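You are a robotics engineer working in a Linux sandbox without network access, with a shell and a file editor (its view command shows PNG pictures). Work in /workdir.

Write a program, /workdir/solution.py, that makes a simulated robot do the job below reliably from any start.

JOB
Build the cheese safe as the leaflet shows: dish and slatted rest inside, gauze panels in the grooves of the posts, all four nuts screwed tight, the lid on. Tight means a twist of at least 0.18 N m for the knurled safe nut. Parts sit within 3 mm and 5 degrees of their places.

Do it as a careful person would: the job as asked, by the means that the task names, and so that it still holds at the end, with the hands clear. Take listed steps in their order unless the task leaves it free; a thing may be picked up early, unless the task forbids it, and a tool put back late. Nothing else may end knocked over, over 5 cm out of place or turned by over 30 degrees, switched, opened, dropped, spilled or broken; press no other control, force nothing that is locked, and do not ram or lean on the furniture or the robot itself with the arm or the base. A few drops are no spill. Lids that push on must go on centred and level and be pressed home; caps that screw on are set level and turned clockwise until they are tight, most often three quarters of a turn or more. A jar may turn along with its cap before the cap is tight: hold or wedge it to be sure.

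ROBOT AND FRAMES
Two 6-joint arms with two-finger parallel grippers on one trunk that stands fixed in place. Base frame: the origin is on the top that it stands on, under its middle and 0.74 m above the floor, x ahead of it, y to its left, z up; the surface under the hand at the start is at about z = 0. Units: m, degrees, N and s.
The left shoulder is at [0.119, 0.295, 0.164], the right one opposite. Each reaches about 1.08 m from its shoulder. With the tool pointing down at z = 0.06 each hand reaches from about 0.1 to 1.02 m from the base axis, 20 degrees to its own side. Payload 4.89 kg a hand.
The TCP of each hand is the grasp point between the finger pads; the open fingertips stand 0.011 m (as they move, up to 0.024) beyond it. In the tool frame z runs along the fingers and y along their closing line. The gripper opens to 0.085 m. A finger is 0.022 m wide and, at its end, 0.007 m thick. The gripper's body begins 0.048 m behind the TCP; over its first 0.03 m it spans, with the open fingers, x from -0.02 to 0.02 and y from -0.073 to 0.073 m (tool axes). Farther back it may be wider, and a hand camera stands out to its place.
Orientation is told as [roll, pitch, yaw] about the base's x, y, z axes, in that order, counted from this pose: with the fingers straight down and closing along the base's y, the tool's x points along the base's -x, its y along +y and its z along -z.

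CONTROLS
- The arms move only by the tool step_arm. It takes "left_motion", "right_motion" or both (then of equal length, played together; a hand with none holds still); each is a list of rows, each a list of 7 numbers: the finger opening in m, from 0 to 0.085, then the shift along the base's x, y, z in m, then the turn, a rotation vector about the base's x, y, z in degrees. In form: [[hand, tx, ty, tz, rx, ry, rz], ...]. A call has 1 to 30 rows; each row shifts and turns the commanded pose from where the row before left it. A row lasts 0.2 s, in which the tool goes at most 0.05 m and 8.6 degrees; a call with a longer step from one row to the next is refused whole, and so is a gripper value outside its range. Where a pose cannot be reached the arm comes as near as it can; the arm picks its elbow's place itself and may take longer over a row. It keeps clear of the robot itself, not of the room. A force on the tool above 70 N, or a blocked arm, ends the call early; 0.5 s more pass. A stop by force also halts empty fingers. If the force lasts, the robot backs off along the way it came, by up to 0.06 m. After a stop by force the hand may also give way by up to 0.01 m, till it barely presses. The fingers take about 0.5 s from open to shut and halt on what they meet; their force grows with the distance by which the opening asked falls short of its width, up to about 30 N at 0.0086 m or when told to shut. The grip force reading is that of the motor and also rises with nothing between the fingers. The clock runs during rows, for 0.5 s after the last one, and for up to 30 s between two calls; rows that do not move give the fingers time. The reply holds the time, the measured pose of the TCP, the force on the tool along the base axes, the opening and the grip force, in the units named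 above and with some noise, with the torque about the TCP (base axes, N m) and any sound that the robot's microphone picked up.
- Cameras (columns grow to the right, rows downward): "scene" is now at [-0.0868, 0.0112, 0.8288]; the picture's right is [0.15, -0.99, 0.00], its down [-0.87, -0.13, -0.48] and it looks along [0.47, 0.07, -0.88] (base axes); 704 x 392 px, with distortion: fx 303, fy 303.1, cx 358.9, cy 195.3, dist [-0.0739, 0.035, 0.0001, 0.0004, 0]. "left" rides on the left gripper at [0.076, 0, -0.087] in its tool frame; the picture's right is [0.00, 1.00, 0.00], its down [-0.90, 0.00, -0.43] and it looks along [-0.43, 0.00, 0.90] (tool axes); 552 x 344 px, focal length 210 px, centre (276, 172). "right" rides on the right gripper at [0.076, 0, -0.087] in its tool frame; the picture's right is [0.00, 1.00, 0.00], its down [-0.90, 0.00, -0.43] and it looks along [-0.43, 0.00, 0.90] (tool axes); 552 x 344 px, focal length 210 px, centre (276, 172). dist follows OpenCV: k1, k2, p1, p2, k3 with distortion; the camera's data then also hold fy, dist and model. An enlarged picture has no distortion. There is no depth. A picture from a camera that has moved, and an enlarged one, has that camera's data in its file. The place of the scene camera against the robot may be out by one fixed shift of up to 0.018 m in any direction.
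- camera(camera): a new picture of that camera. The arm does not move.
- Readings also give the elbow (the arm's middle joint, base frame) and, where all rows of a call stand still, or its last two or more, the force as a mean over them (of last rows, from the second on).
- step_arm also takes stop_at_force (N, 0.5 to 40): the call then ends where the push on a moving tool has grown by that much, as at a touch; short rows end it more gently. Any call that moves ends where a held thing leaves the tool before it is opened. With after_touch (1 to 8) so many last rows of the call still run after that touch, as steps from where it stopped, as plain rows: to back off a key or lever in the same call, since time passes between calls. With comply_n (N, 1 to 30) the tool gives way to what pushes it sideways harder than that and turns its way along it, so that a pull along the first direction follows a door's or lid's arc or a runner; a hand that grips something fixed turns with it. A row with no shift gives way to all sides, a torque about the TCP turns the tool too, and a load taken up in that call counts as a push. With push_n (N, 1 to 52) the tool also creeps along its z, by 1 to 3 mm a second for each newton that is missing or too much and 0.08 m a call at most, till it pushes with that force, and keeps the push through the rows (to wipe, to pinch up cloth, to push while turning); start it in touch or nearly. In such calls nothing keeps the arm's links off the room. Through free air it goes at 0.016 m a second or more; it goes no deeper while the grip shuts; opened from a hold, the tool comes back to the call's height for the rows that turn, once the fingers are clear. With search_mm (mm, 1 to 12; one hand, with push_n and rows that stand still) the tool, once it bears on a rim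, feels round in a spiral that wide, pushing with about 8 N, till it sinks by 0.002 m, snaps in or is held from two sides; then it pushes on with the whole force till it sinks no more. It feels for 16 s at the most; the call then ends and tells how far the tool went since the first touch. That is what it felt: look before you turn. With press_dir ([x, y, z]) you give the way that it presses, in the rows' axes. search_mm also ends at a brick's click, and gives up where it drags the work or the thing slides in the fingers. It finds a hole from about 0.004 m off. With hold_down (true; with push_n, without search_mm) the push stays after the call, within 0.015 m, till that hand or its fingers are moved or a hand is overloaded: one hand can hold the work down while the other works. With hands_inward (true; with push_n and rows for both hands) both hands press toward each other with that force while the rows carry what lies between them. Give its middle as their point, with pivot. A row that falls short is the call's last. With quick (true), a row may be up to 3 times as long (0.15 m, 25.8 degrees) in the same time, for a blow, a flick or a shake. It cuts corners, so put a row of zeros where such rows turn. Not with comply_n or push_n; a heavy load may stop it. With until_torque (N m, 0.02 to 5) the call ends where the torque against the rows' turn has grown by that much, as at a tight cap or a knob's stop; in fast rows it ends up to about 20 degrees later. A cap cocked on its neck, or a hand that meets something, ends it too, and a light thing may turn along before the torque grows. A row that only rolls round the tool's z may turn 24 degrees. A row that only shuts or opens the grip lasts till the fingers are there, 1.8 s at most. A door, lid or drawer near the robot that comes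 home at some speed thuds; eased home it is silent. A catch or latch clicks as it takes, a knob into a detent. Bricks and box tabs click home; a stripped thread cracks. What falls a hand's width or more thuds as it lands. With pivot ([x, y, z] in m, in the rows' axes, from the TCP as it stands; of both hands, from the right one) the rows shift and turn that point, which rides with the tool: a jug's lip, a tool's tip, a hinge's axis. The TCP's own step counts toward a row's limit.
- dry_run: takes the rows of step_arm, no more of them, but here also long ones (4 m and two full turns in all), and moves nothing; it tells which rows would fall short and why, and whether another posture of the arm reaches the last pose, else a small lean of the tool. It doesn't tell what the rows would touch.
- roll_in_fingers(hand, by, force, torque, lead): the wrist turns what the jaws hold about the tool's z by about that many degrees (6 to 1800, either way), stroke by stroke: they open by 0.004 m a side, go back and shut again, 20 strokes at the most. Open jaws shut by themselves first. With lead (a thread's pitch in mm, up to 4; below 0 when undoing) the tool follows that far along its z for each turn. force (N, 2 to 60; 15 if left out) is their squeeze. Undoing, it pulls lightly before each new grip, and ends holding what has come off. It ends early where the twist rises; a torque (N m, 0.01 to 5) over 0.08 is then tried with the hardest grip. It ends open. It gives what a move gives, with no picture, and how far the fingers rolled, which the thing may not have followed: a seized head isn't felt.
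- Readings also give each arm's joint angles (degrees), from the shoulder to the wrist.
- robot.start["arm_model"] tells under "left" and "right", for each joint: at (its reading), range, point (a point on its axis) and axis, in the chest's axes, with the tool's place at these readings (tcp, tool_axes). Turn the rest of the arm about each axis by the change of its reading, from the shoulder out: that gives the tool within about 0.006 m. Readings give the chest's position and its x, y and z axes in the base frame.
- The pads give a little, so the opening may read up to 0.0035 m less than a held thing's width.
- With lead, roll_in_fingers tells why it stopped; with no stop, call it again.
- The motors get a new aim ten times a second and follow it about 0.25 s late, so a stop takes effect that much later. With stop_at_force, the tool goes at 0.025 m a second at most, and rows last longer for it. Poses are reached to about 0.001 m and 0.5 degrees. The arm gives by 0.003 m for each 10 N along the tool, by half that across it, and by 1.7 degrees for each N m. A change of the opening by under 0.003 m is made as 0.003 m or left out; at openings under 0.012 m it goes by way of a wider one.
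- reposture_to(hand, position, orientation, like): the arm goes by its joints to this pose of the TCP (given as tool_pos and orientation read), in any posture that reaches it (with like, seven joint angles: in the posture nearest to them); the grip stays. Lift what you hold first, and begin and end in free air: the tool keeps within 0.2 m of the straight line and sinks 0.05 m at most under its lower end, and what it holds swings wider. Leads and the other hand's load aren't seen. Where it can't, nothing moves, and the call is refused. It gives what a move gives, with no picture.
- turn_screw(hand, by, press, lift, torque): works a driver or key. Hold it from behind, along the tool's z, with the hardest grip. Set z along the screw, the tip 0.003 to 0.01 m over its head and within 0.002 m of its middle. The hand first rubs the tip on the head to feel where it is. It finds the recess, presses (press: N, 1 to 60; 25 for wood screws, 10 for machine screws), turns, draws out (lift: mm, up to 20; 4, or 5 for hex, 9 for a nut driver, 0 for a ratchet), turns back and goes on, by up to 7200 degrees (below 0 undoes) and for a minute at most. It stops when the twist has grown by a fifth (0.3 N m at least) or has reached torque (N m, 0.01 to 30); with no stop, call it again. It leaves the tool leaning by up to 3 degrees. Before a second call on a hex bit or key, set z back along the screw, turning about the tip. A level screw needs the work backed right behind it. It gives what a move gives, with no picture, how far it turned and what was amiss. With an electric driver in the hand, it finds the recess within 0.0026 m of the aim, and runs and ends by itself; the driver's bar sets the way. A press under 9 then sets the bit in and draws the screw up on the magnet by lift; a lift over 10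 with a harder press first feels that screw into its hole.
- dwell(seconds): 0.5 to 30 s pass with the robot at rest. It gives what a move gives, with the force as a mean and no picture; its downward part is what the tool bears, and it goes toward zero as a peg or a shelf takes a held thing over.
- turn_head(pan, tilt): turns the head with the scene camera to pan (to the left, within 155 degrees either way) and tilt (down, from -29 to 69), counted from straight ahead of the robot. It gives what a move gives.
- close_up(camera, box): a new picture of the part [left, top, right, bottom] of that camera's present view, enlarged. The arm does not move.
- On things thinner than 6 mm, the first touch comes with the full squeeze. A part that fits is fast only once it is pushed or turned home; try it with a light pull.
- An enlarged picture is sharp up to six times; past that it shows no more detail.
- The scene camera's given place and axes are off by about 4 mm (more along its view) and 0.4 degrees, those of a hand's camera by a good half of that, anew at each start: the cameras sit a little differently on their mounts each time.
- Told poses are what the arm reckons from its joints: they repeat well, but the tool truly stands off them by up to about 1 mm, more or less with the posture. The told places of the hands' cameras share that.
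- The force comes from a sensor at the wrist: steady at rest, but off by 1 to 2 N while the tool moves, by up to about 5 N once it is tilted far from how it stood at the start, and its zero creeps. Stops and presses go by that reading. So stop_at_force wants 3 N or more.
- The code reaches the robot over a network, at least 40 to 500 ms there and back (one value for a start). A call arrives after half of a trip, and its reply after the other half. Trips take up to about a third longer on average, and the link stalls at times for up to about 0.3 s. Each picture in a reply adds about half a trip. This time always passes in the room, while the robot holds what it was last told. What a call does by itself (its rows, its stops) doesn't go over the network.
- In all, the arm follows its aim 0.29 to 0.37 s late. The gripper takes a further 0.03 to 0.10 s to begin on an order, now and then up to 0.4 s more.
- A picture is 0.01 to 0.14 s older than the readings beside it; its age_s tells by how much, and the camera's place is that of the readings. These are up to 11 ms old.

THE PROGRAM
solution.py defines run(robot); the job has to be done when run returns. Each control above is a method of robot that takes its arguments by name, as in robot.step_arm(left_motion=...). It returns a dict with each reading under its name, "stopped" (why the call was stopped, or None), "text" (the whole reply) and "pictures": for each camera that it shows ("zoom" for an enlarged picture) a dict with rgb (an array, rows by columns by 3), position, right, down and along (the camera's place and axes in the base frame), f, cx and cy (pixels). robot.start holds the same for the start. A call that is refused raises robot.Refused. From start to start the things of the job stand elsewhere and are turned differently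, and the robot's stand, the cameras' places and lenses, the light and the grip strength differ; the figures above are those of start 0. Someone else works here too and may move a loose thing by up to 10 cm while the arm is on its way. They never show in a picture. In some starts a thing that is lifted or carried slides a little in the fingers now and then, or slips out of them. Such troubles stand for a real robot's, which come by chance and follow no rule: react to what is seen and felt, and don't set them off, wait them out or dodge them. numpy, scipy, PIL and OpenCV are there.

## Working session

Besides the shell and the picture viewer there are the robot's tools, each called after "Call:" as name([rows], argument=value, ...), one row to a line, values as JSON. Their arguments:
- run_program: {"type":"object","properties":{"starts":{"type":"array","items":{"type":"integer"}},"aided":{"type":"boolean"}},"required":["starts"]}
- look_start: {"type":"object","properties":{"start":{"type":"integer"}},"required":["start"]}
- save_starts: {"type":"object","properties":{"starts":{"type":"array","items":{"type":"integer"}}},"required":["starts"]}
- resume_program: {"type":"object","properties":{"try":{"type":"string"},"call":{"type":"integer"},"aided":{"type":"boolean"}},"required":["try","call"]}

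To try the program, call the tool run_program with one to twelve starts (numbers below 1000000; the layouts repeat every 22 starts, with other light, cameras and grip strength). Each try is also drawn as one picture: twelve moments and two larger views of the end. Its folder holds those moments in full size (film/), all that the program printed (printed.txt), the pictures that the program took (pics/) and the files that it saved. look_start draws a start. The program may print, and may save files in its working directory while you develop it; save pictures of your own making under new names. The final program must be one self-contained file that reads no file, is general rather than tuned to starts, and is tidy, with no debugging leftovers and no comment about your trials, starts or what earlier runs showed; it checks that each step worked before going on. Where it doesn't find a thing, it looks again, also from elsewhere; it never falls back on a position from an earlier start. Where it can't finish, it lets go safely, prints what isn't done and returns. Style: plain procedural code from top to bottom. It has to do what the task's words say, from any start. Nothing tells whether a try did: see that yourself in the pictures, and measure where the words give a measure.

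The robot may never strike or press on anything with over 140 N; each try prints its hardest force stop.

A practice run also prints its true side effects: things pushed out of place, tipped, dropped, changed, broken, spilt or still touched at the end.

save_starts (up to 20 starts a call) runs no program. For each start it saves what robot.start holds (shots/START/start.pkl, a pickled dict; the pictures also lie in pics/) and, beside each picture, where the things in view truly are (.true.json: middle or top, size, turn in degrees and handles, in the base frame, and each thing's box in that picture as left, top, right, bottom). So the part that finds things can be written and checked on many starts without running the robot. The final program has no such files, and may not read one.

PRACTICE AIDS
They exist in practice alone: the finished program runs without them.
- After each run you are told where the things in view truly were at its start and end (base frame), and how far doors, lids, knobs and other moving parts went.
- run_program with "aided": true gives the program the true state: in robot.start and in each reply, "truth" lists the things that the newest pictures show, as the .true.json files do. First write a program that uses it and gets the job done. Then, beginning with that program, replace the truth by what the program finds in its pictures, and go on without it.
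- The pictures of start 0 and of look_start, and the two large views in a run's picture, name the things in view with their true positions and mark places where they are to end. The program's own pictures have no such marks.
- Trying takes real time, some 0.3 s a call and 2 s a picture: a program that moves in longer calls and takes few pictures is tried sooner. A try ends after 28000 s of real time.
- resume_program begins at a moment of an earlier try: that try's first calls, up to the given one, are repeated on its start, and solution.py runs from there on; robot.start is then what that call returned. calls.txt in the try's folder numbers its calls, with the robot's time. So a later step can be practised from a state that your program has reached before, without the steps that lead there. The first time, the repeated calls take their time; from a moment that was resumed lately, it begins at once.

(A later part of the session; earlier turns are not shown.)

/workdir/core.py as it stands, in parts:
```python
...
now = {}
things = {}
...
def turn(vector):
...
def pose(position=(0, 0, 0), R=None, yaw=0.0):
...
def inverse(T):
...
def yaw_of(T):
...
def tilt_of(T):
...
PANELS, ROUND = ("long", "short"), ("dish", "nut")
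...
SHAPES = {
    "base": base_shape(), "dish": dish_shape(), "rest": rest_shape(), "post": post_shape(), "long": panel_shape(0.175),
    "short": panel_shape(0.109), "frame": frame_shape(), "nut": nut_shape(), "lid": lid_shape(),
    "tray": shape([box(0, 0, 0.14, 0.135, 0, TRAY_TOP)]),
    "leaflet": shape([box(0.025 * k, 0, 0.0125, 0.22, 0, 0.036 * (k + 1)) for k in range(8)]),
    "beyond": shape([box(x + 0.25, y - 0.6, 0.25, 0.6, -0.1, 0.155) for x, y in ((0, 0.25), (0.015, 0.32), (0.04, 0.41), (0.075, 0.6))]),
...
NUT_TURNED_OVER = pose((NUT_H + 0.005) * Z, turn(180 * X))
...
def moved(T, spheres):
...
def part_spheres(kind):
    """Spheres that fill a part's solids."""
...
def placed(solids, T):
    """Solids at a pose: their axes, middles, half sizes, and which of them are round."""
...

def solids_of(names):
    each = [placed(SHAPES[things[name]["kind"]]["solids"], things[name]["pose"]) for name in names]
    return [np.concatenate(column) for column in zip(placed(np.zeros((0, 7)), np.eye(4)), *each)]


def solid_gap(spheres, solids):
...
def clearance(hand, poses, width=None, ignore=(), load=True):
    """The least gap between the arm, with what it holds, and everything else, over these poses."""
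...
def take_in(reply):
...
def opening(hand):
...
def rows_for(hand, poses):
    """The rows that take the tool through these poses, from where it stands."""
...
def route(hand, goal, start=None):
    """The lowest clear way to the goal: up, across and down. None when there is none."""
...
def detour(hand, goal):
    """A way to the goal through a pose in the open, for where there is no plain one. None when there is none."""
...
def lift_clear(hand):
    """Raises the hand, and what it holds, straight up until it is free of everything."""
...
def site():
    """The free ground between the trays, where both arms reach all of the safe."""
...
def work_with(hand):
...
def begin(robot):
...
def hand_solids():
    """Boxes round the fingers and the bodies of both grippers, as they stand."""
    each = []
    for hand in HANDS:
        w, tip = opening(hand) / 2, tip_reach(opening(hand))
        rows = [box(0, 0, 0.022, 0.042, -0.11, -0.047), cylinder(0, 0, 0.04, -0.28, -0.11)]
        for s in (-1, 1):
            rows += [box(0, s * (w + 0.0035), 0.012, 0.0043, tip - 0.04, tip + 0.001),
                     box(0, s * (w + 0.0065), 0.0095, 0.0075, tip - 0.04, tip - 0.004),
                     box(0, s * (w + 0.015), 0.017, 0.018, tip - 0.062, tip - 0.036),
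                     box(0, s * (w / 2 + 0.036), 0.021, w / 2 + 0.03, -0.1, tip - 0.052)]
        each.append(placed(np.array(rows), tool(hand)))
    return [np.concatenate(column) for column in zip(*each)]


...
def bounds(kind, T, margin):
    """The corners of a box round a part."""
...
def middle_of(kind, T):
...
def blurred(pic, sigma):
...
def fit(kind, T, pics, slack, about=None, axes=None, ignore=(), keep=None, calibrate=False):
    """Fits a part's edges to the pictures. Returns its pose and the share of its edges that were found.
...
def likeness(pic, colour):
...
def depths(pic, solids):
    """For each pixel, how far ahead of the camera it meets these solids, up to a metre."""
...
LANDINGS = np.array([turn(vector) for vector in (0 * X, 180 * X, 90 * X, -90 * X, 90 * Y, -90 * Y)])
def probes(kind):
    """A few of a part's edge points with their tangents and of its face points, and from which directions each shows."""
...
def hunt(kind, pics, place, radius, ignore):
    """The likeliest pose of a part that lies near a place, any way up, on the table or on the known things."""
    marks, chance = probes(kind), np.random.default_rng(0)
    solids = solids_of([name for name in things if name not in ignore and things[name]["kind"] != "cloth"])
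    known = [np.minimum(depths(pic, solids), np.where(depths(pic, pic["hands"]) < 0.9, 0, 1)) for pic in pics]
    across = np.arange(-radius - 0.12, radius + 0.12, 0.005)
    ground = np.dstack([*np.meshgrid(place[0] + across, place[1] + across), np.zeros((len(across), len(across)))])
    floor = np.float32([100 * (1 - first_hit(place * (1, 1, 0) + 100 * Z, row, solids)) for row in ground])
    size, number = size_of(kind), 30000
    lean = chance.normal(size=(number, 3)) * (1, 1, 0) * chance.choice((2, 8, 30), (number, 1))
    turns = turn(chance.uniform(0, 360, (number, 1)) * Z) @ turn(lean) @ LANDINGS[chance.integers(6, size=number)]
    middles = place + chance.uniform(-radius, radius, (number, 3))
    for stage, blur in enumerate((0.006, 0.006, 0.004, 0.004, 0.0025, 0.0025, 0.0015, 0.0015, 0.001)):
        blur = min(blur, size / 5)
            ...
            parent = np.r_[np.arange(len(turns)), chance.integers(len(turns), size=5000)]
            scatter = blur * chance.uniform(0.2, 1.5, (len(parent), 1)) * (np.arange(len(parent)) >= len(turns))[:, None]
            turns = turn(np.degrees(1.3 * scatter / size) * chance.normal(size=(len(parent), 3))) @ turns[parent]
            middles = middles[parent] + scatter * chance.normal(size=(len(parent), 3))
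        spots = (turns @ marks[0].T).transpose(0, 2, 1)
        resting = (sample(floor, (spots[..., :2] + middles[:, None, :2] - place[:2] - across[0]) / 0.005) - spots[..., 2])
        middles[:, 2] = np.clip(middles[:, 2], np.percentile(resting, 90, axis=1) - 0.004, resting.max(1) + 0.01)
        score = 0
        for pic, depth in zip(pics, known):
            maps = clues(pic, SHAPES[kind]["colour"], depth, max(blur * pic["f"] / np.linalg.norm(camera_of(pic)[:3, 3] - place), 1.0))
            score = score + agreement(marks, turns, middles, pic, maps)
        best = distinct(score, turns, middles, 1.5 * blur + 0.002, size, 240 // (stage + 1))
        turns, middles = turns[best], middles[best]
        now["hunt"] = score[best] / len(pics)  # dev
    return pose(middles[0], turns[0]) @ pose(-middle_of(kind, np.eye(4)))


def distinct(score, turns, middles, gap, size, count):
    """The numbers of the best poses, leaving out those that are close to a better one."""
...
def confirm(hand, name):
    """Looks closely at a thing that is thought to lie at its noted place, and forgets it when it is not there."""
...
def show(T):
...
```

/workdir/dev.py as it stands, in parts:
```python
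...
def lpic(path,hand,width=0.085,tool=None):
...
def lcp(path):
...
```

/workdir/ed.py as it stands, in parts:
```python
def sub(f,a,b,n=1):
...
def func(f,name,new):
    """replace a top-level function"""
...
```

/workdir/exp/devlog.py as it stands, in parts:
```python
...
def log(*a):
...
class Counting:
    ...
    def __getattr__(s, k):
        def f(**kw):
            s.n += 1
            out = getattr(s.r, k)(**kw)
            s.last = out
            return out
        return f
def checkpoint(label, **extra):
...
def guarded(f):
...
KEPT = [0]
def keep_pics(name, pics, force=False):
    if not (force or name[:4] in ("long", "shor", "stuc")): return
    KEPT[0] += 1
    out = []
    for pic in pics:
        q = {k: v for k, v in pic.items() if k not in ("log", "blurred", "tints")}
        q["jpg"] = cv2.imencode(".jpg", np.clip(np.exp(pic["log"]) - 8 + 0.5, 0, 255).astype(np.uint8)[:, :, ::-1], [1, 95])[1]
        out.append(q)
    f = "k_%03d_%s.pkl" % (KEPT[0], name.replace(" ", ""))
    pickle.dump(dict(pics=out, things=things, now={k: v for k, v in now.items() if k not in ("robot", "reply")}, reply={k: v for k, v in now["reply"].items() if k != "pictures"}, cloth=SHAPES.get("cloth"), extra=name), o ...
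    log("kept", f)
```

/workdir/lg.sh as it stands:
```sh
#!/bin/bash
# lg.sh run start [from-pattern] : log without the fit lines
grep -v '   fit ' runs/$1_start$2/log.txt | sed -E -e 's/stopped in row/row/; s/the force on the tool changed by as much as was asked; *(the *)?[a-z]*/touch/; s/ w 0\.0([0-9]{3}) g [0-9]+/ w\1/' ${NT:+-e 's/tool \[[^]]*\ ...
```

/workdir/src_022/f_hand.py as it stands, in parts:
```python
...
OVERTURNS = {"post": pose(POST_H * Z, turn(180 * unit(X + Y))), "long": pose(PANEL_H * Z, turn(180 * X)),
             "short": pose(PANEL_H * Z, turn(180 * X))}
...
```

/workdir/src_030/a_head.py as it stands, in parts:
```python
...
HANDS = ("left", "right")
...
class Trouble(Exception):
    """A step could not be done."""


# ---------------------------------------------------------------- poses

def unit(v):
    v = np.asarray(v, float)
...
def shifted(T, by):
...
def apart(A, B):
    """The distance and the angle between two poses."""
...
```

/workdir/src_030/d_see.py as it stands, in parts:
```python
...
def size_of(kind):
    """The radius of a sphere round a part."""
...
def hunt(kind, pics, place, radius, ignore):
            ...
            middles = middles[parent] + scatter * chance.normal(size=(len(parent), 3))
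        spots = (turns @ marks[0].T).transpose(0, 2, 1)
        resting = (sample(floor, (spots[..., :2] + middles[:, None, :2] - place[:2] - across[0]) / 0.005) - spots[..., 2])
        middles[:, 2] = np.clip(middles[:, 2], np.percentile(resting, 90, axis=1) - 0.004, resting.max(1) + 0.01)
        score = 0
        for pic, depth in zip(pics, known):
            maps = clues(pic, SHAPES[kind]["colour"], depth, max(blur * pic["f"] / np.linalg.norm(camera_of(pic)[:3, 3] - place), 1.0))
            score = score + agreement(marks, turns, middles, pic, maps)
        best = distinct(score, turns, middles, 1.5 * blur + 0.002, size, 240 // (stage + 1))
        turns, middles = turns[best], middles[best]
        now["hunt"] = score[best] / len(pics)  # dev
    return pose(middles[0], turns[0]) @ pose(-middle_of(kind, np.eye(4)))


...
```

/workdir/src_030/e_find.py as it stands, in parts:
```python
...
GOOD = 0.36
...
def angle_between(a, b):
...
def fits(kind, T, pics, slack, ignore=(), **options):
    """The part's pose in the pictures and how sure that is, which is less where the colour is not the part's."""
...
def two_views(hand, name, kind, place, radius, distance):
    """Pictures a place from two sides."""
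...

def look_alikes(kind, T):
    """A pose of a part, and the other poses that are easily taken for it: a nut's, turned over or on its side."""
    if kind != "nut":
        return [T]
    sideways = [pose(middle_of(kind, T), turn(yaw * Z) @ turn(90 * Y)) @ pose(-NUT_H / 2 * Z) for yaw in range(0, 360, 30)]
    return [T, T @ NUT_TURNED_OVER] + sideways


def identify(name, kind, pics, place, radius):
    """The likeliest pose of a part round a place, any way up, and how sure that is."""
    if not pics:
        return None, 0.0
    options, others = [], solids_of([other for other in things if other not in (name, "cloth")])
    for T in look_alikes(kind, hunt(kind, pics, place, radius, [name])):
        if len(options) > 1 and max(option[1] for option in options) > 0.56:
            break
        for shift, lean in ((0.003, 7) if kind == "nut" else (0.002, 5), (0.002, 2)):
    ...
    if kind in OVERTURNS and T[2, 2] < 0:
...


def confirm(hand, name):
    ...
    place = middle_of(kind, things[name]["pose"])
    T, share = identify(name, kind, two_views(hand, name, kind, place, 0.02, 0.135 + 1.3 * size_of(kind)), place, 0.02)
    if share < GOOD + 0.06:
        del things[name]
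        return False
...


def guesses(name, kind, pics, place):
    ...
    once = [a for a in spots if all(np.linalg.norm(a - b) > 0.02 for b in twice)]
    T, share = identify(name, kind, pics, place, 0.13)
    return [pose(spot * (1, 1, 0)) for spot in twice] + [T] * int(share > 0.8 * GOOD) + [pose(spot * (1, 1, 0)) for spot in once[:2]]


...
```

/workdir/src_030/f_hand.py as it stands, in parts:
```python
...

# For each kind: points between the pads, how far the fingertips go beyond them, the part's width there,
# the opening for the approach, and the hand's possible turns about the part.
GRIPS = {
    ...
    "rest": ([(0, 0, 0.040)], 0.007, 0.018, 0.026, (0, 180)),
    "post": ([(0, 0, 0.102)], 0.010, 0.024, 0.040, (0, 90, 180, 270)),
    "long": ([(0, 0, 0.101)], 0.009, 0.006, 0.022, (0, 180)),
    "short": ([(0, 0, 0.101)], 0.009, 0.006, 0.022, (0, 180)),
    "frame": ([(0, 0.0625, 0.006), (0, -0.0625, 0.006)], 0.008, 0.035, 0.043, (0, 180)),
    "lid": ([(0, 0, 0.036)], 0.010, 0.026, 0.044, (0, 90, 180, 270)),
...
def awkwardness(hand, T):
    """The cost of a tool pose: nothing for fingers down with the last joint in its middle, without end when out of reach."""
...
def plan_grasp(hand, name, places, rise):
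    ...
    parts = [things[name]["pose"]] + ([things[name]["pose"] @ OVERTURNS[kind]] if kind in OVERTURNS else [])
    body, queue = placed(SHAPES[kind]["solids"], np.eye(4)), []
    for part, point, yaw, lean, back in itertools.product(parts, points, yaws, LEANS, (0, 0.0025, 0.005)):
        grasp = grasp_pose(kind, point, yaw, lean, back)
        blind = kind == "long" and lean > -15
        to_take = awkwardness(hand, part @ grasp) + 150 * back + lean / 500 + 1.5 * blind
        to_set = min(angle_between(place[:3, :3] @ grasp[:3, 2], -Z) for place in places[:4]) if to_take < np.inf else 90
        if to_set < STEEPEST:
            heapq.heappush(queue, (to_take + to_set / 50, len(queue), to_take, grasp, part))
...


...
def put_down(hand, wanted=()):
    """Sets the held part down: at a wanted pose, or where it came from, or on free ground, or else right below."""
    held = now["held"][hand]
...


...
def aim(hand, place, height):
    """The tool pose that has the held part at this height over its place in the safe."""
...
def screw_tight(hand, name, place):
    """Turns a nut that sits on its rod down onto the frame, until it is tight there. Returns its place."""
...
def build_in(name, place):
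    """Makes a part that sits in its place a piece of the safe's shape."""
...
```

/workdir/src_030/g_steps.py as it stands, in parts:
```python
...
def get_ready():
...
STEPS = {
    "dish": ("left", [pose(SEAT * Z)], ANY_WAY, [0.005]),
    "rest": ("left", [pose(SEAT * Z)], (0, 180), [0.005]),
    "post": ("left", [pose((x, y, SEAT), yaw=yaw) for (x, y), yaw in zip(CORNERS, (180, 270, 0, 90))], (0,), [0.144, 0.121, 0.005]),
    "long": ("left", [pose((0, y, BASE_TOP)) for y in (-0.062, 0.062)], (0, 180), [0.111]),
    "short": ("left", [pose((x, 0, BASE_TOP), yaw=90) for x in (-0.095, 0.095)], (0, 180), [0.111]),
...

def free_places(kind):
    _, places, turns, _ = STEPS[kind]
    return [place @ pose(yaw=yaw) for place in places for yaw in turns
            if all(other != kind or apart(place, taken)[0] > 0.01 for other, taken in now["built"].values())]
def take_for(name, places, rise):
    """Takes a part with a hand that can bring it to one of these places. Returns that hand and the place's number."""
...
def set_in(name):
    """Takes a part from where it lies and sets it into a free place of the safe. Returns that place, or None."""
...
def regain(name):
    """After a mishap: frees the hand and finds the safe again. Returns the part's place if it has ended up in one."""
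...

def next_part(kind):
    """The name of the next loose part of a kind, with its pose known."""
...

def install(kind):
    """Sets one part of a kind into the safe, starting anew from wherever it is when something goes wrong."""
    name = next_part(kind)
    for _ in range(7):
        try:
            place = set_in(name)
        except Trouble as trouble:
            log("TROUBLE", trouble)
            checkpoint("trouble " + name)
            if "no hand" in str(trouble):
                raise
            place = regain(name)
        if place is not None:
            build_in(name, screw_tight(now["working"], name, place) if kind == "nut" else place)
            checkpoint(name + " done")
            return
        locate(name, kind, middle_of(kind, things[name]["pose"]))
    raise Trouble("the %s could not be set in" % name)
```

```bash
cd /workdir
python3 - <<'E'
from ed import *
func('d_see.py','clues','''
def same_colour(colour, ignore):
    """The solids of the known parts that have this colour."""
    parts = [(thing["kind"], thing["pose"]) for name, thing in things.items() if name not in (*ignore, "safe")]
    if "safe" in things and "safe" not in ignore:
        parts += [(kind, things["safe"]["pose"] @ T) for kind, T in [("base", np.eye(4)), *now["built"].values()]]
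    return joined([placed(SHAPES[kind]["solids"], T) for kind, T in parts if SHAPES[kind]["colour"] == colour])


def clues(pic, colour, depth, novel, blur):
    """For each pixel: the direction of the edges near it as a doubled angle, the part's colour, and the known depth.

    Edges and colour count less where they are not novel, as a known part of that colour stands there.
    """
    gy, gx = np.gradient(blurred(pic, max(0.8, blur / 3)), axis=(0, 1))
    xx, yy, xy = (cv2.GaussianBlur((a * b).sum(2), (0, 0), blur) for a, b in ((gx, gx), (gy, gy), (gx, gy)))
    strength = (xx + yy + 0.004 / blur ** 2) / (0.6 + 0.4 * novel)
    paint = cv2.GaussianBlur(np.float32(likeness(pic, colour) > 0.08) * (1 + novel), (0, 0), blur)
    return np.float32(np.dstack([(yy - xx) / strength, -2 * xy / strength, paint - 1, depth]))
''')
sub('d_see.py','''    """The likeliest pose of a part that lies near a place, any way up, on the table or on the known things."""
    marks, chance = probes(kind), np.random.default_rng(0)
''','''    """The likeliest few poses of a part that lies near a place, any way up, on the table or on the known things."""
    marks, colour, chance = probes(kind), SHAPES[kind]["colour"], np.random.default_rng(0)
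''')
sub('d_see.py','''    across = np.arange(-radius''','''    novel = [cv2.erode(np.float32(depths(pic, same_colour(colour, ignore)) > 0.99), np.ones((5, 5))) for pic in pics]
    across = np.arange(-radius''')
sub('d_see.py','''        for pic, depth in zip(pics, known):
            maps = clues(pic, SHAPES[kind]["colour"], depth, max(''','''        for pic, depth, new in zip(pics, known, novel):
            maps = clues(pic, colour, depth, new, max(''')
sub('d_see.py','''        turns, middles = turns[best], middles[best]
        now["hunt"] = score[best] / len(pics)  # dev
    return pose(middles[0], turns[0]) @ pose(-middle_of(kind, np.eye(4)))''','''        turns, middles, score = turns[best], middles[best], score[best]
    now["hunt"] = score / len(pics)  # dev
    return [pose(middles[k], turns[k]) @ pose(-middle_of(kind, np.eye(4))) for k in distinct(score, turns, middles, 0.02, size, 3)]''')
func('c_arm.py','solids_of','''
def joined(each):
    return [np.concatenate(column) for column in zip(placed(np.zeros((0, 7)), np.eye(4)), *each)]


def solids_of(names):
    return joined([placed(SHAPES[things[name]["kind"]]["solids"], things[name]["pose"]) for name in names])
''')
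sub('d_see.py','''    return [np.concatenate(column) for column in zip(*each)]''','''    return joined(each)''')
E
./build.sh src/z_run.py
cat > t22.py <<'E'
from dev import *
import core as c, time
lcp('runs/030_start238/cp_191.pkl'); c.now['held']={'left':None,'right':None}
near=c.middle_of('post',c.things.pop('post 6')['pose']); near[2]=0.03
P=[lpic(f'runs/030_start238/pics/{n}_zoom.png','left') for n in ('236','239')]
for p in P: p['hands']=c.joined([])
t=time.time()
for T in c.hunt('post',P,near,0.13,['post 6']):
    print(c.show(T),c.middle_of('post',T).round(3))
    for k in range(4):
        S=T@c.pose(yaw=90*k)
        for sl in ((0.002,5),(0.002,2)): S,sh=c.fit('post',S,P,(sl[0],)*3+(sl[1],)*3)
        print('   ',c.show(S),'%.2f'%sh)
print(c.now['hunt'].round(2),time.time()-t)
E
python3 t22.py
```

```text
[397.1 326.2 5.9 | 1.6 -1.8 -7.3] [0.395 0.325 0.064]
    [393.0 324.0 8.1 | 0.1 -0.2 -8.0] 0.73
    [392.4 324.0 8.1 | 0.0 -0.1 82.0] 0.58
    [392.1 323.8 8.1 | -0.1 -0.2 171.8] 0.52
    [392.5 323.8 8.0 | -0.0 0.0 -98.2] 0.64
[393.1 324.2 127.4 | -179.9 0.4 -7.4] [0.393 0.324 0.069]
    [392.3 323.6 124.4 | -180.0 0.7 -8.6] 0.70
    [392.3 323.6 124.5 | 179.3 0.2 -98.0] 0.60
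    [392.3 323.7 124.5 | 179.8 -0.7 172.1] 0.60
    [392.4 323.7 124.4 | -179.3 -0.1 81.9] 0.73
[0.4  0.4  0.39 0.39 0.38 0.38 0.37 0.37 0.37 0.37 0.36 0.36 0.36 0.36
 0.36 0.36 0.36 0.35 0.35 0.35 0.35 0.35 0.35 0.34 0.34 0.34] 4.865585803985596
```

```bash
cd /workdir; python3 - <<'E'
from ed import *
sub('d_see.py','''        best = distinct(score, turns, middles, 1.5 * blur + 0.002, size, 240 // (stage + 1))
''','''        alike = distinct(score, np.c_[middles, size * turns[:, :, 2]], 1.5 * blur + 0.002, 240 // (stage + 1))
        best = np.union1d(alike, distinct(score, middles, 0.025, 30 // (stage + 1) + 3))
''')
sub('d_see.py','''    now["hunt"] = score / len(pics)  # dev
    return [pose(middles[k], turns[k]) @ pose(-middle_of(kind, np.eye(4))) for k in distinct(score, turns, middles, 0.02, size, 3)]''','''    now["hunt"] = score[distinct(score, middles, 0.025, 3)] / len(pics)  # dev
    return [pose(middles[k], turns[k]) @ pose(-middle_of(kind, np.eye(4))) for k in distinct(score, middles, 0.025, 3)]''')
func('d_see.py','distinct','''
def distinct(score, features, gap, count):
    """The numbers of the best poses, leaving out those whose features are close to a better one's."""
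    order, best = np.argsort(-score)[:6000], []
    while len(order) and len(best) < count:
        best.append(order[0])
        order = order[np.linalg.norm(features[order] - features[order[0]], axis=1) > gap]
    return best
''')
func('e_find.py','look_alikes','''
def look_alikes(kind, T):
    """A pose of a part, and the other poses that are easily taken for it."""
    middle = pose(middle_of(kind, np.eye(4)))
    spins = {"post": [90 * Z, 180 * Z, 270 * Z], "short": [90 * Y], "dish": [180 * X]}.get(kind, [])
    poses = [T] + [T @ middle @ pose(R=turn(spin)) @ inverse(middle) for spin in spins]
    if kind == "nut":
        poses.append(T @ NUT_TURNED_OVER)
        poses += [pose(middle_of(kind, T), turn(yaw * Z) @ turn(90 * Y)) @ inverse(middle) for yaw in range(0, 360, 30)]
    return poses
''')
func('e_find.py','identify','''
def identify(name, kind, pics, starts):
    """The likeliest pose of a part near these first guesses, any way up, and how sure that is."""
    apart_from = [other for other in things if other not in (name, "cloth") and not (things[other]["kind"] == kind == "nut")]
    options, others = [], solids_of(apart_from)
    for T in starts:
        if kind == "nut" and len(options) > 1 and max(option[1] for option in options) > 0.56:
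            break
        for shift, lean in ((0.003, 7) if kind == "nut" else (0.002, 5), (0.002, 2)):
            T, share = fits(kind, T, pics, (shift,) * 3 + (lean,) * 3, [name])
        gap = solid_gap(moved(T, part_spheres(kind)), others)
        log("option", show(T), "%.2f gap %.1f" % (share, gap * 1e3))
        share *= np.interp(gap, (-0.009, -0.004), (0.6, 1.0))
        options.append((share - 25 * np.clip(abs(gap), 0.0015, 0.005), share, T))
    _, share, T = max(options, key=lambda option: option[0])
    if kind in OVERTURNS and T[2, 2] < 0:
        T = T @ OVERTURNS[kind]
    if kind in ROUND:
        T[:3, :3] = turn(np.degrees(np.arctan2(T[1, 2], T[0, 2])) * Z) @ turn(tilt_of(T) * Y)
    if tilt_of(T) < (18 if kind in ROUND else 4):
        level = pose(middle_of(kind, T), yaw=yaw_of(T)) @ pose(-middle_of(kind, np.eye(4)))
        level, level_share = fits(kind, level, pics, (0.002,) * 3 + (0.01, 0.01, 1), [name])
        T, share = (level, level_share) if level_share > share - 0.04 else (T, share)
    log("inspected", name, len(pics), show(T), "%.2f" % share, "hunt", now["hunt"].round(2))
    built = [middle_of(kind, things["safe"]["pose"] @ there) for other, there in now["built"].values() if other == kind]
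    return T, share * all(np.linalg.norm(middle_of(kind, T) - middle) > 0.015 for middle in built)
''')
sub('e_find.py','''    T, share = identify(name, kind, two_views(hand, name, kind, place, 0.02, 0.135 + 1.3 * size_of(kind)), place, 0.02)
    if share < GOOD + 0.06:
''','''    pics, share = two_views(hand, name, kind, place, 0.02, 0.135 + 1.3 * size_of(kind)), 0.0
    keep_pics(name, pics, now.get("keep"), place, 0.02)  # dev
    if pics:
        T, share = identify(name, kind, pics, [things[name]["pose"]] + look_alikes(kind, hunt(kind, pics, place, 0.02, [name])[0]))
    if share < GOOD + 0.06:
''')
sub('e_find.py','''    T, share = identify(name, kind, pics, place, 0.13)
    return [pose(spot * (1, 1, 0)) for spot in twice] + [T] * int(share > 0.8 * GOOD) + [pose(spot * (1, 1, 0)) for spot in once[:2]]
''','''    keep_pics(name, pics, now.get("keep"), place, 0.13)  # dev
    hunted = [identify(name, kind, pics, look_alikes(kind, T)[:4]) for T in hunt(kind, pics, place, 0.13, [name])] if pics else []
    likely = [T for T, share in sorted(hunted, key=lambda match: -match[1])[:2] if share > 0.8 * GOOD]
    return [pose(spot * (1, 1, 0)) for spot in twice] + likely + [pose(spot * (1, 1, 0)) for spot in once[:2]]
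''')
sub('e_find.py','''if kind == "nut" and len(options) > 1 and''','''if kind == "nut" and len(options) > 2 and''')

# grips
sub('f_hand.py','''# For each kind: points between the pads, how far the fingertips go beyond them, the part's width there,
# the opening for the approach, and the hand's possible turns about the part.''','''# For each kind: points between the pads, the usual one first, how far the fingertips go beyond them, the part's width
# there, the opening for the approach, and the hand's possible turns about the part.''')
sub('f_hand.py','''"post": ([(0, 0, 0.102)],''','''"post": ([(0, 0, z) for z in (0.102, 0.08, 0.058)],''')
sub('f_hand.py','''    "long": ([(0, 0, 0.101)], 0.009, 0.006, 0.022, (0, 180)),
    "short": ([(0, 0, 0.101)], 0.009, 0.006, 0.022, (0, 180)),
''','''    "long": ([(x, 0, 0.101) for x in (0, 0.05, -0.05)] + [(x, 0, z) for x in (0.076, -0.076) for z in (0.097, 0.055)],
             0.009, 0.006, 0.022, (0, 180)),
    "short": ([(x, 0, 0.101) for x in (0, 0.022, -0.022)] + [(x, 0, z) for x in (0.043, -0.043) for z in (0.097, 0.055)],
              0.009, 0.006, 0.022, (0, 180)),
''')
sub('f_hand.py','''        to_take = awkwardness(hand, part @ grasp) + 150 * back + lean / 500 + 1.5 * blind
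        to_set = min(angle_between(place[:3, :3] @ grasp[:3, 2], -Z) for place in places[:4]) if to_take < np.inf else 90
''','''        unusual = np.linalg.norm(np.abs(point) - np.abs(points[0]))
        to_take = awkwardness(hand, part @ grasp) + 150 * back + lean / 500 + 1.5 * blind + 40 * unusual
        to_set = min(angle_between(up @ grasp[:3, 2], -Z) for up in ways_up) if to_take < np.inf else 90
''')
sub('f_hand.py','''    body, queue = placed(SHAPES[kind]["solids"], np.eye(4)), []
''','''    body, queue = placed(SHAPES[kind]["solids"], np.eye(4)), []
    ways_up = {tuple(np.round(place[2, :3], 1)): place[:3, :3] for place in places}.values()
''')
E
python3 - <<'E'
import re
p='/workdir/exp/devlog.py'; s=open(p).read()
s=s.replace("def keep_pics(name, pics, force=False):","def keep_pics(name, pics, force=False, place=None, radius=None):")
s=s.replace('''cloth=SHAPES.get("cloth"), extra=name), open(f''','''cloth=SHAPES.get("cloth"), extra=name, place=place, radius=radius, truth=now.get("truth")), open(f''')
open(p,'w').write(s)
E
grep -n "spare_places\|put_down\|restack" src/*.py
```

```text
src/f_hand.py:164:def spare_places(name, landings):
src/f_hand.py:177:def put_down(hand, wanted=()):
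src/f_hand.py:180:    for place in [*wanted, held["from"], *spare_places(held["name"], LANDINGS), None]:
src/g_steps.py:139:def restack(name):
src/g_steps.py:142:        places = [] if things[name]["kind"] in PANELS else spare_places(name, landings)
src/g_steps.py:145:            return put_down(hand, [places[number]] + sorted(places, key=lambda place: apart(place, places[number])[1]))
src/g_steps.py:156:        return restack(name)
src/g_steps.py:175:        put_down(hand)
src/z_run.py:9:                put_down(hand)
```

```bash
cd /workdir; python3 - <<'E'
from ed import *
sub('a_head.py','''    """A step could not be done."""
''','''    """A step could not be done."""


class Stuck(Trouble):
    """No hand can take a part as it lies."""
''')
func('f_hand.py','spare_places','''
def spare_places(name, landings):
    """Poses in which a part can rest on the free ground between the robot and the safe."""
    kind, places = things[name]["kind"], []
    others = solids_of([other for other in things if other not in (name, "table")])
    for x, y, yaw, R in itertools.product((0.24, 0.18), (0, -0.1, 0.1), range(0, 360, 45), landings):
        T = pose(R=turn(yaw * Z) @ R)
        corners = bounds(kind, T, 0)
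        T = shifted(T, (x, y + site()[1], -corners[:, 2].min()) - corners.mean(0) * (1, 1, 0))
        if solid_gap(moved(T, part_spheres(kind)), others) > 0.02:
            places.append(T)
    return places


def landings_of(kind):
    """The ways up in which a part may be set down: upright, and on its side."""
    return LANDINGS[:1], LANDINGS[4:] if kind in PANELS else LANDINGS[2:]
''')
sub('f_hand.py','''    for place in [*wanted, held["from"], *spare_places(held["name"], LANDINGS), None]:
''','''    spare = [place for landings in landings_of(things[held["name"]]["kind"]) for place in spare_places(held["name"], landings)]
    for place in [*wanted, *sorted([held["from"]] + spare, key=lambda place: tilt_of(place) > 5), None]:
''')
sub('f_hand.py','''"""Sets the held part down: at a wanted pose, or where it came from, or on free ground, or else right below."""''','''"""Sets the held part down: at a wanted pose, or where it came from or on free ground, upright if it can, or else right below."""''')
func('g_steps.py','restack','''
def restack(name):
    """Sets a part that cannot go straight into the safe down anew: upright, or failing that on its side."""
    for landings in landings_of(things[name]["kind"]):
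        places = spare_places(name, landings)
        hand, number = take_for(name, places, 0.04)
        if hand:
            return put_down(hand, [places[number]] + sorted(places, key=lambda place: apart(place, places[number])[1]))
    if not things.pop("cloth", None):
        raise Stuck("no hand can take the %s" % name)
''')
func('g_steps.py','next_part','''
def next_part(kind, passed=()):
    """The name of the next loose part of a kind, with its pose known."""
    hand = STEPS[kind][0]
    work_with(hand)
    for name in sorted((name for name in things if things[name]["kind"] == kind), key=lambda name: things[name]["pose"][1, 3]):
        if name in things and name not in passed and (kind not in ROUND or confirm(hand, name)):
            return name
    if passed:
        return None
    name = "%s %d" % (kind, 10 + len(now["built"]))
    locate(name, kind, things["rack"]["pose"][:3, 3] + 0.23 * X if hand == "left" else things["tray"]["pose"][:3, 3] - 0.2 * X)
    return name
''')
func('g_steps.py','install','''
def install(kind):
    """Sets one part of a kind into the safe, starting anew from wherever it is when something goes wrong."""
    name, passed = next_part(kind), []
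    for _ in range(TRIES):
        try:
            place = set_in(name)
        except Stuck:
            log("STUCK", name, show(things[name]["pose"]))
            checkpoint("stuck " + name)
            passed.append(name)
            name = next_part(kind, passed)
            if name is None:
                raise
            continue
        except Trouble as trouble:
            log("TROUBLE", trouble)
            checkpoint("trouble " + name)
            place = regain(name)
        if place is not None:
            build_in(name, screw_tight(now["working"], name, place) if kind == "nut" else place)
            checkpoint(name + " done")
            return
        locate(name, kind, middle_of(kind, things[name]["pose"]))
    raise Trouble("the %s could not be set in" % name)
''')
sub('g_steps.py','''

def free_places(kind):''','''TRIES = 10


def free_places(kind):''')
E
python3 - <<'E'
p='/workdir/exp/devlog.py'; s=open(p).read()
s=s.replace("            s.last = out\n","            s.last = out\n            if k in ('camera', 'close_up') and out.get('truth') is not None: now['truth'] = out['truth']\n")
open(p,'w').write(s)
E
cat > exp/drop.py <<'E'
# practice harness: lets parts fall on purpose to exercise the recovery
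RNG = [None]
LEFT = {}
WORD = {"post": "post", "nut": "nut", "long": "long", "short": "short", "dish": "dish", "rest": "rest", "lid": "lid", "frame": "frame"}
HOME = {}
_line_up, _locate = line_up, locate
def drop(hand, goal):
    rng, held = RNG[0], now["held"][hand]
    name = held["name"]; way = None
    HOME.setdefault(name, held["from"])
    if rng.random() < 0.55:
        G = shifted(HOME[name], (rng.normal() * 0.004, rng.normal() * 0.004, rng.uniform(0.025, 0.16))) @ inverse(held["pose"])
        way = clearance(hand, [G]) > 0 and route(hand, G)
    if not way:
        way = route(hand, goal) or detour(hand, goal)
        way = way[:max(2, int(len(way) * rng.uniform(0.15, 0.9)))]
    rows = rows_for(hand, way)
    for r in rows[-1:]: r[0] = opening(hand) + 0.006
    rows.append([rows[-1][0], 0, 0, 0, 0, 0, 0])
    for i in range(0, len(rows), 30): take_in(now["robot"].step_arm(**{hand + "_motion": rows[i:i + 30]}))
    now["held"][hand] = None; now["grip"][hand] = rows[-1][0]
    log("DROPPED", name, show(things[name]["pose"]))
    raise Trouble("dropped")
class Done(Exception): pass
FAKE = set()
def line_up(hand, place, height):
    name = now["held"][hand]["name"]; kind = things[name]["kind"]
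    LEFT.setdefault(name, DROPS.get(kind, 0))
    if LEFT[name] > 0:
        LEFT[name] -= 1
        drop(hand, aim(hand, place, height + 0.012))
    if kind in FAKE:
        put_down(hand); raise Done()
    _line_up(hand, place, height)
def locate(name, kind, near):
    try: _locate(name, kind, near)
    finally:
        m = middle_of(kind, things[name]["pose"]) if name in things else near
        L = sorted([t for t in now.get("truth") or [] if WORD.get(kind, "base") in t["name"]], key=lambda t: np.linalg.norm(np.array(t["centre"]) - m))
        log("LOCATED" if name in things else "LOST", name, np.round(m, 3), "tilt %.0f" % (tilt_of(things[name]["pose"]) if name in things else -1), "TRUE", [(t["centre"], t["yaw"], t["tilt"]) for t in L[:1]])
def attempt(kind):
    try: install(kind)
    except Done: log("FAKE DONE", kind)
    except Trouble as t:
        log("GAVE UP", kind, t); checkpoint("gave up")
        for h in HANDS:
            if now["held"][h]: lift_clear(h); put_down(h)
TRIES = 16
def start(robot):
    robot = Counting(robot); begin(robot); now["keep"] = True
    RNG[0] = np.random.default_rng(int(abs(robot.start["left_tool_pos"][0] + robot.start["right_tool_pos"][1]) * 1e4))
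    get_ready(); checkpoint("ready")
E
cat > exp/d1.py <<'E'
DROPS = {"post": 3, "dish": 1, "rest": 1}
def run(robot):
    def body():
        start(robot)
        for kind in ["dish", "rest"] + ["post"] * 4: attempt(kind)
    guarded(body)
E
./build.sh exp/drop.py exp/d1.py
```

```text
(no output)
```

Call:
run_program(starts=[232,224], aided=true)

```text
start 232: the program ran to its end; ended at 638 s after 378 calls; force stops 0; side effects: cs post1 is still touched; picture: runs/034_start232/film.png
truly, at the start (base frame, m): cheese safe base middle [0.167, 0.071, 0.08], turned -102.0 degrees; grooved safe post middle [0.225, 0.402, 0.066], turned 90.0 degrees; grooved safe post middle [0.225, 0.336, 0.066], turned 90.0 degrees; long gauze panel middle [0.375, 0.435, 0.063], turned -90.0 degrees; long gauze panel middle [0.44, 0.435, 0.063], turned -90.0 degrees; short gauze panel middle [0.305, 0.504, 0.063], turned -90.0 degrees; short gauze panel middle [0.305, 0.366, 0.063], turned -90.0 degrees; little vinegar dish middle [0.6, 0.366, 0.018], turned 94.0 degrees; slatted cheese rest middle [0.554, 0.484, 0.03], turned -92.0 degrees; safe top frame middle [0.386, -0.235, 0.024], turned -90.0 degrees; cheese safe lid middle [0.242, -0.183, 0.03], turned -90.0 degrees; knurled safe nut middle [0.117, -0.251, 0.009], turned 101.0 degrees; knurled safe nut middle [0.225, -0.342, 0.017], turned -102.0 degrees; knurled safe nut middle [0.271, -0.297, 0.017], turned -90.0 degrees; knurled safe nut middle [0.271, -0.349, 0.017], turned -90.0 degrees; cheese safe leaflet middle [0.577, -0.31, 0.133], turned -90.0 degrees
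truly, at the end (base frame, m): cheese safe base middle [0.411, 0.1, 0.08], turned -90.0 degrees; grooved safe post middle [0.225, 0.534, 0.066], turned 90.0 degrees; grooved safe post middle [0.237, 0.466, 0.103], turned 90.0 degrees; grooved safe post middle [0.473, 0.005, 0.073], turned 90.0 degrees; grooved safe post middle [0.179, 0.33, 0.024], turned 98.0 degrees; long gauze panel middle [0.375, 0.435, 0.063], turned -90.0 degrees; long gauze panel middle [0.44, 0.435, 0.063], turned -90.0 degrees; short gauze panel middle [0.305, 0.504, 0.063], turned -90.0 degrees; short gauze panel middle [0.305, 0.366, 0.063], turned -90.0 degrees; little vinegar dish middle [0.411, 0.1, 0.025], turned 90.0 degrees; slatted cheese rest middle [0.411, 0.1, 0.037], turned 90.0 degrees; safe top frame middle [0.386, -0.235, 0.024], turned -90.0 degrees; cheese safe lid middle [0.242, -0.183, 0.03], turned -90.0 degrees; knurled safe nut middle [0.117, -0.251, 0.009], turned 101.0 degrees; knurled safe nut middle [0.225, -0.342, 0.017], turned -102.0 degrees; knurled safe nut middle [0.271, -0.297, 0.017], turned -90.0 degrees
FAILED TypeError("object of type 'NoneType' has no len()")

start 224: the program ran to its end; ended at 1484 s after 773 calls; force stops 0; side effects: none; picture: runs/034_start224/film.png
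truly, at the start (base frame, m): cheese safe base middle [0.196, 0.146, 0.08], turned 82.0 degrees; grooved safe post middle [0.275, 0.534, 0.066], turned 90.0 degrees; grooved safe post middle [0.275, 0.468, 0.066], turned 90.0 degrees; grooved safe post middle [0.275, 0.402, 0.066], turned 90.0 degrees; grooved safe post middle [0.275, 0.336, 0.066], turned 90.0 degrees; long gauze panel middle [0.425, 0.435, 0.063], turned -90.0 degrees; long gauze panel middle [0.49, 0.435, 0.063], turned -90.0 degrees; short gauze panel middle [0.355, 0.504, 0.063], turned -90.0 degrees; short gauze panel middle [0.355, 0.366, 0.063], turned -90.0 degrees; little vinegar dish middle [0.618, 0.343, 0.018], turned 3.0 degrees; slatted cheese rest middle [0.632, 0.477, 0.03], turned 117.0 degrees; safe top frame middle [0.436, -0.235, 0.024], turned -90.0 degrees; cheese safe lid middle [0.292, -0.183, 0.03], turned -90.0 degrees; knurled safe nut middle [0.072, -0.177, 0.009], turned 142.0 degrees; knurled safe nut middle [0.265, -0.349, 0.017], turned -90.0 degrees; knurled safe nut middle [0.419, -0.089, 0.01], turned 127.0 degrees
truly, at the end (base frame, m): cheese safe base middle [0.41, 0.1, 0.08], turned 90.0 degrees; grooved safe post middle [0.325, 0.529, 0.066], turned 90.0 degrees; grooved safe post middle [0.349, 0.004, 0.073], turned 90.0 degrees; grooved safe post middle [0.304, 0.444, 0.031], turned 1.0 degrees; grooved safe post middle [0.471, 0.195, 0.073], turned -179.0 degrees; long gauze panel middle [0.425, 0.435, 0.063], turned -90.0 degrees; long gauze panel middle [0.49, 0.435, 0.063], turned -90.0 degrees; short gauze panel middle [0.361, 0.505, 0.062], turned -90.0 degrees; short gauze panel middle [0.355, 0.366, 0.063], turned -90.0 degrees; little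 vinegar dish middle [0.409, 0.1, 0.025], turned 107.0 degrees; slatted cheese rest middle [0.41, 0.1, 0.037], turned 90.0 degrees; safe top frame middle [0.436, -0.235, 0.024], turned -90.0 degrees; cheese safe lid middle [0.292, -0.183, 0.03], turned -90.0 degrees; knurled safe nut middle [0.072, -0.177, 0.009], turned 142.0 degrees; knurled safe nut middle [0.265, -0.349, 0.017], turned -90.0 degrees; knurled safe nut middle [0.419, -0.089, 0.01], turned 127.0 degrees
```

```bash
cd /workdir; for s in 232 224; do echo == $s; cat runs/034_start$s/printed.txt; NT=1 W=170 ./lg.sh 034 $s ready | grep -E 'DROPPED|LOCATED|LOST|TROUBLE|STUCK|GAVE|done|plan|HARD|SLIP|Error' | grep -v 'TROUBLE dropped'; done
```

```text
== 232
FAILED TypeError("object of type 'NoneType' has no len()")
 123.6 plan dish cost 0.50 [0.0 0.0 30.6 | 0.0 0.0 -140.0]
 143.1 DROPPED dish [599.1 365.0 113.8 | 0.0 -0.1 76.9]
 167.7 LOCATED dish [0.611 0.366 0.017] tilt 20 TRUE [([0.612, 0.365, 0.016], 97.0, 20)]
 167.7 plan dish cost 1.28 [-8.8 3.2 32.0 | -0.0 -28.0 -20.0]
 203.6 CHECKPOINT dish done call 108 wall 683 cpu 31
 203.6 plan rest cost 0.33 [0.0 0.0 57.3 | 0.0 0.0 0.0]
 223.6 DROPPED rest [555.1 475.0 203.0 | 0.3 -1.4 84.2]
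 246.3 LOCATED rest [0.558 0.48  0.029] tilt 0 TRUE [([0.558, 0.48, 0.03], -90.0, 0)]
 246.3 plan rest cost 0.33 [0.0 0.0 57.3 | 0.0 0.0 0.0]
 282.8 CHECKPOINT rest done call 160 wall 954 cpu 47
 282.8 plan post 4 cost 0.62 [0.0 0.0 116.0 | 0.0 0.0 90.0]
 282.8 plan post 4 cost 0.91 [-0.0 -4.2 117.5 | 0.0 15.0 -90.0]
 302.1 DROPPED post 4 [242.5 323.7 163.8 | -0.4 -0.2 90.1]
 326.6 LOCATED post 4 [0.179 0.33  0.024] tilt 78 TRUE [([0.179, 0.33, 0.024], 98.0, 102)]
 364.5 LOCATED post 4 [0.179 0.33  0.025] tilt 77 TRUE [([0.179, 0.33, 0.024], 98.0, 102)]
 381.4 STUCK post 4 [123.1 321.2 11.8 | -13.0 76.5 -4.9]
 383.8 plan post 5 cost 0.96 [-0.0 -4.2 117.5 | 0.0 15.0 -90.0]
 398.4 DROPPED post 5 [225.1 402.3 103.7 | -0.3 -0.2 90.3]
 425.9 LOCATED post 5 [0.226 0.402 0.066] tilt 0 TRUE [([0.226, 0.402, 0.066], 90.0, 0)]
 425.9 plan post 5 cost 0.95 [-0.0 -4.2 117.5 | 0.0 15.0 -90.0]
 446.6 DROPPED post 5 [222.2 404.6 42.5 | -0.7 -0.4 90.1]
 474.2 LOCATED post 5 [0.225 0.401 0.067] tilt 0 TRUE [([0.225, 0.402, 0.066], 91.0, 0)]
 474.2 plan post 5 cost 0.95 [-0.0 -4.2 117.5 | 0.0 15.0 -90.0]
 496.6 DROPPED post 5 [377.8 275.2 150.9 | -0.1 -0.3 90.5]
 517.3 LOCATED post 5 [0.356 0.304 0.065] tilt 0 TRUE [([0.356, 0.304, 0.066], 90.0, 0)]
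 517.3 plan post 5 cost 0.26 [0.0 0.0 116.0 | 0.0 0.0 -90.0]
 558.5 CHECKPOINT post 5 done call 330 wall 2245 cpu 124
 570.5 STUCK post 4 [123.1 321.2 11.8 | -13.0 76.5 -4.9]
 573.2 plan post 6 cost 1.53 [-8.3 0.0 117.6 | 0.0 -28.0 0.0]
 589.7 DROPPED post 6 [221.1 473.1 136.4 | 0.5 -2.5 90.9]
 620.5 LOCATED post 6 [0.238 0.466 0.068] tilt 14 TRUE [([0.238, 0.466, 0.068], 90.0, 14)]
 620.5 plan post 6 cost 1.16 [0.0 0.0 116.0 | 0.0 0.0 0.0]
TypeError: object of type 'NoneType' has no len()
== 224
 126.5 plan dish cost 0.40 [0.0 0.0 30.6 | 0.0 0.0 -160.0]
 149.9 DROPPED dish [616.4 344.5 108.4 | -0.1 0.2 -161.7]
 176.6 LOCATED dish [0.618 0.343 0.018] tilt 0 TRUE [([0.618, 0.343, 0.018], 0.0, 0)]
 176.6 plan dish cost 0.38 [0.0 0.0 30.6 | 0.0 0.0 -100.0]
 188.8 TROUBLE the dish is not where it was
 215.4 LOCATED dish [0.564 0.394 0.018] tilt 0 TRUE [([0.563, 0.393, 0.018], 0.0, 0)]
 215.4 plan dish cost 0.70 [0.0 0.0 30.6 | 0.0 0.0 60.0]
 259.1 CHECKPOINT dish done call 127 wall 832 cpu 48
 259.1 plan rest cost 0.37 [0.0 0.0 57.3 | 0.0 0.0 180.0]
 279.4 DROPPED rest [637.3 484.1 43.1 | -0.5 -0.2 117.5]
 305.7 LOCATED rest [0.636 0.481 0.029] tilt 0 TRUE [([0.636, 0.481, 0.03], 121.0, 0)]
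 305.7 plan rest cost 0.36 [0.0 0.0 57.3 | 0.0 0.0 180.0]
 343.8 CHECKPOINT rest done call 180 wall 1183 cpu 63
 343.8 plan post 4 cost 0.29 [0.0 0.0 116.0 | 0.0 0.0 -90.0]
 362.4 DROPPED post 4 [281.8 331.5 76.7 | -1.0 -0.0 90.1]
 389.1 LOCATED post 4 [0.28  0.346 0.068] tilt 11 TRUE [([0.28, 0.346, 0.068], 90.0, 12)]
 389.1 plan post 4 cost 0.65 [0.0 0.0 116.0 | 0.0 0.0 0.0]
 411.5 DROPPED post 4 [275.5 334.1 166.3 | 4.8 10.3 90.1]
 437.9 LOCATED post 4 [0.274 0.35  0.068] tilt 15 TRUE [([0.273, 0.35, 0.068], 90.0, 16)]
 437.9 plan post 4 cost 0.78 [-4.2 0.0 117.5 | 0.0 -15.0 0.0]
 461.7 DROPPED post 4 [360.0 137.6 179.3 | -0.3 4.0 26.4]
 486.2 LOCATED post 4 [0.24  0.129 0.012] tilt 90 TRUE [([0.238, 0.13, 0.012], -29.0, 90)]
 486.2 plan post 4 cost 2.91 [-17.0 0.0 109.9 | 0.0 65.0 180.0]
 535.9 CHECKPOINT post 4 done call 287 wall 2067 cpu 108
 535.9 plan post 5 cost 0.34 [0.0 0.0 116.0 | 0.0 0.0 -90.0]
 553.7 DROPPED post 5 [272.4 397.1 88.9 | -0.4 -0.0 90.0]
 581.0 LOCATED post 5 [0.305 0.444 0.031] tilt 89 TRUE [([0.304, 0.444, 0.031], 1.0, 89)]
 625.3 LOCATED post 5 [0.305 0.444 0.031] tilt 89 TRUE [([0.304, 0.444, 0.031], 1.0, 89)]
 644.3 STUCK post 5 [268.1 399.2 29.9 | -28.4 88.8 22.1]
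 646.4 plan post 6 cost 0.96 [-0.0 -4.2 117.5 | 0.0 15.0 -90.0]
 662.8 DROPPED post 6 [278.9 469.4 90.7 | -0.7 -0.3 90.3]
 691.4 LOCATED post 6 [0.227 0.465 0.023] tilt 78 TRUE [([0.226, 0.465, 0.024], 94.0, 102)]
 708.2 plan post 6 cost 2.86 [-0.0 -12.1 87.6 | 180.0 40.0 90.0]
 753.7 LOCATED post 6 [0.18  0.101 0.012] tilt 90 TRUE [([0.179, 0.101, 0.012], 44.0, 90)]
 753.7 plan post 6 cost 2.46 [-14.8 0.0 113.6 | 0.0 -52.0 0.0]
 773.9 DROPPED post 6 [132.4 101.1 53.5 | 14.6 78.9 -25.5]
 798.7 LOCATED post 6 [0.169 0.081 0.012] tilt 90 TRUE [([0.169, 0.08, 0.012], -133.0, 90)]
 798.7 plan post 6 cost 2.52 [0.0 14.8 113.6 | 0.0 -52.0 -90.0]
 820.0 DROPPED post 6 [379.6 44.1 149.2 | 17.1 -0.7 10.2]
 847.9 LOCATED post 6 [ 0.417 -0.035  0.027] tilt 76 TRUE [([0.417, -0.035, 0.028], 91.0, 76)]
 860.2 plan post 6 cost 4.44 [-0.0 -14.8 69.6 | -0.0 -52.0 90.0]
 914.4 CHECKPOINT post 6 done call 492 wall 4047 cpu 201
 932.3 STUCK post 5 [268.1 399.2 29.9 | -28.4 88.8 22.1]
 934.5 plan post 7 cost 0.99 [-0.0 -4.2 117.5 | 0.0 15.0 -90.0]
 950.6 DROPPED post 7 [277.4 532.1 75.4 | -0.4 -0.1 90.1]
 983.1 LOCATED post 7 [0.276 0.534 0.065] tilt 0 TRUE [([0.275, 0.534, 0.066], 90.0, 0)]
 983.1 plan post 7 cost 1.00 [-0.0 -4.2 117.5 | 0.0 15.0 -90.0]
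1006.1 DROPPED post 7 [276.8 535.8 168.0 | -0.4 -0.1 90.3]
1039.2 LOCATED post 7 [0.276 0.534 0.065] tilt 0 TRUE [([0.275, 0.534, 0.066], 90.0, 0)]
1039.2 plan post 7 cost 1.00 [-0.0 -4.2 117.5 | 0.0 15.0 -90.0]
1063.6 DROPPED post 7 [333.1 502.9 131.6 | -0.7 -0.4 90.2]
1239.5 LOCATED post 7 [-0.018  0.117  0.399] tilt 60 TRUE [([0.349, 0.004, 0.073], 90.0, 180)]
1239.5 plan post 7 cost 3.75 [-12.1 0.0 94.4 | 0.0 -40.0 0.0]
1239.5 plan post 7 cost 4.11 [-13.7 0.0 96.3 | 0.0 -40.0 0.0]
1239.5 plan post 7 cost 4.23 [-13.7 0.0 96.3 | 0.0 40.0 180.0]
1251.8 TROUBLE the post 7 is not where it was
1463.0 LOST post 7 [-0.018  0.117  0.399] tilt -1 TRUE [([0.349, 0.004, 0.073], 90.0, 180)]
1463.0 GAVE UP post the post 7 was not found
1481.5 STUCK post 5 [268.1 399.2 29.9 | -28.4 88.8 22.1]
1483.7 GAVE UP post no hand can take the post 5
```

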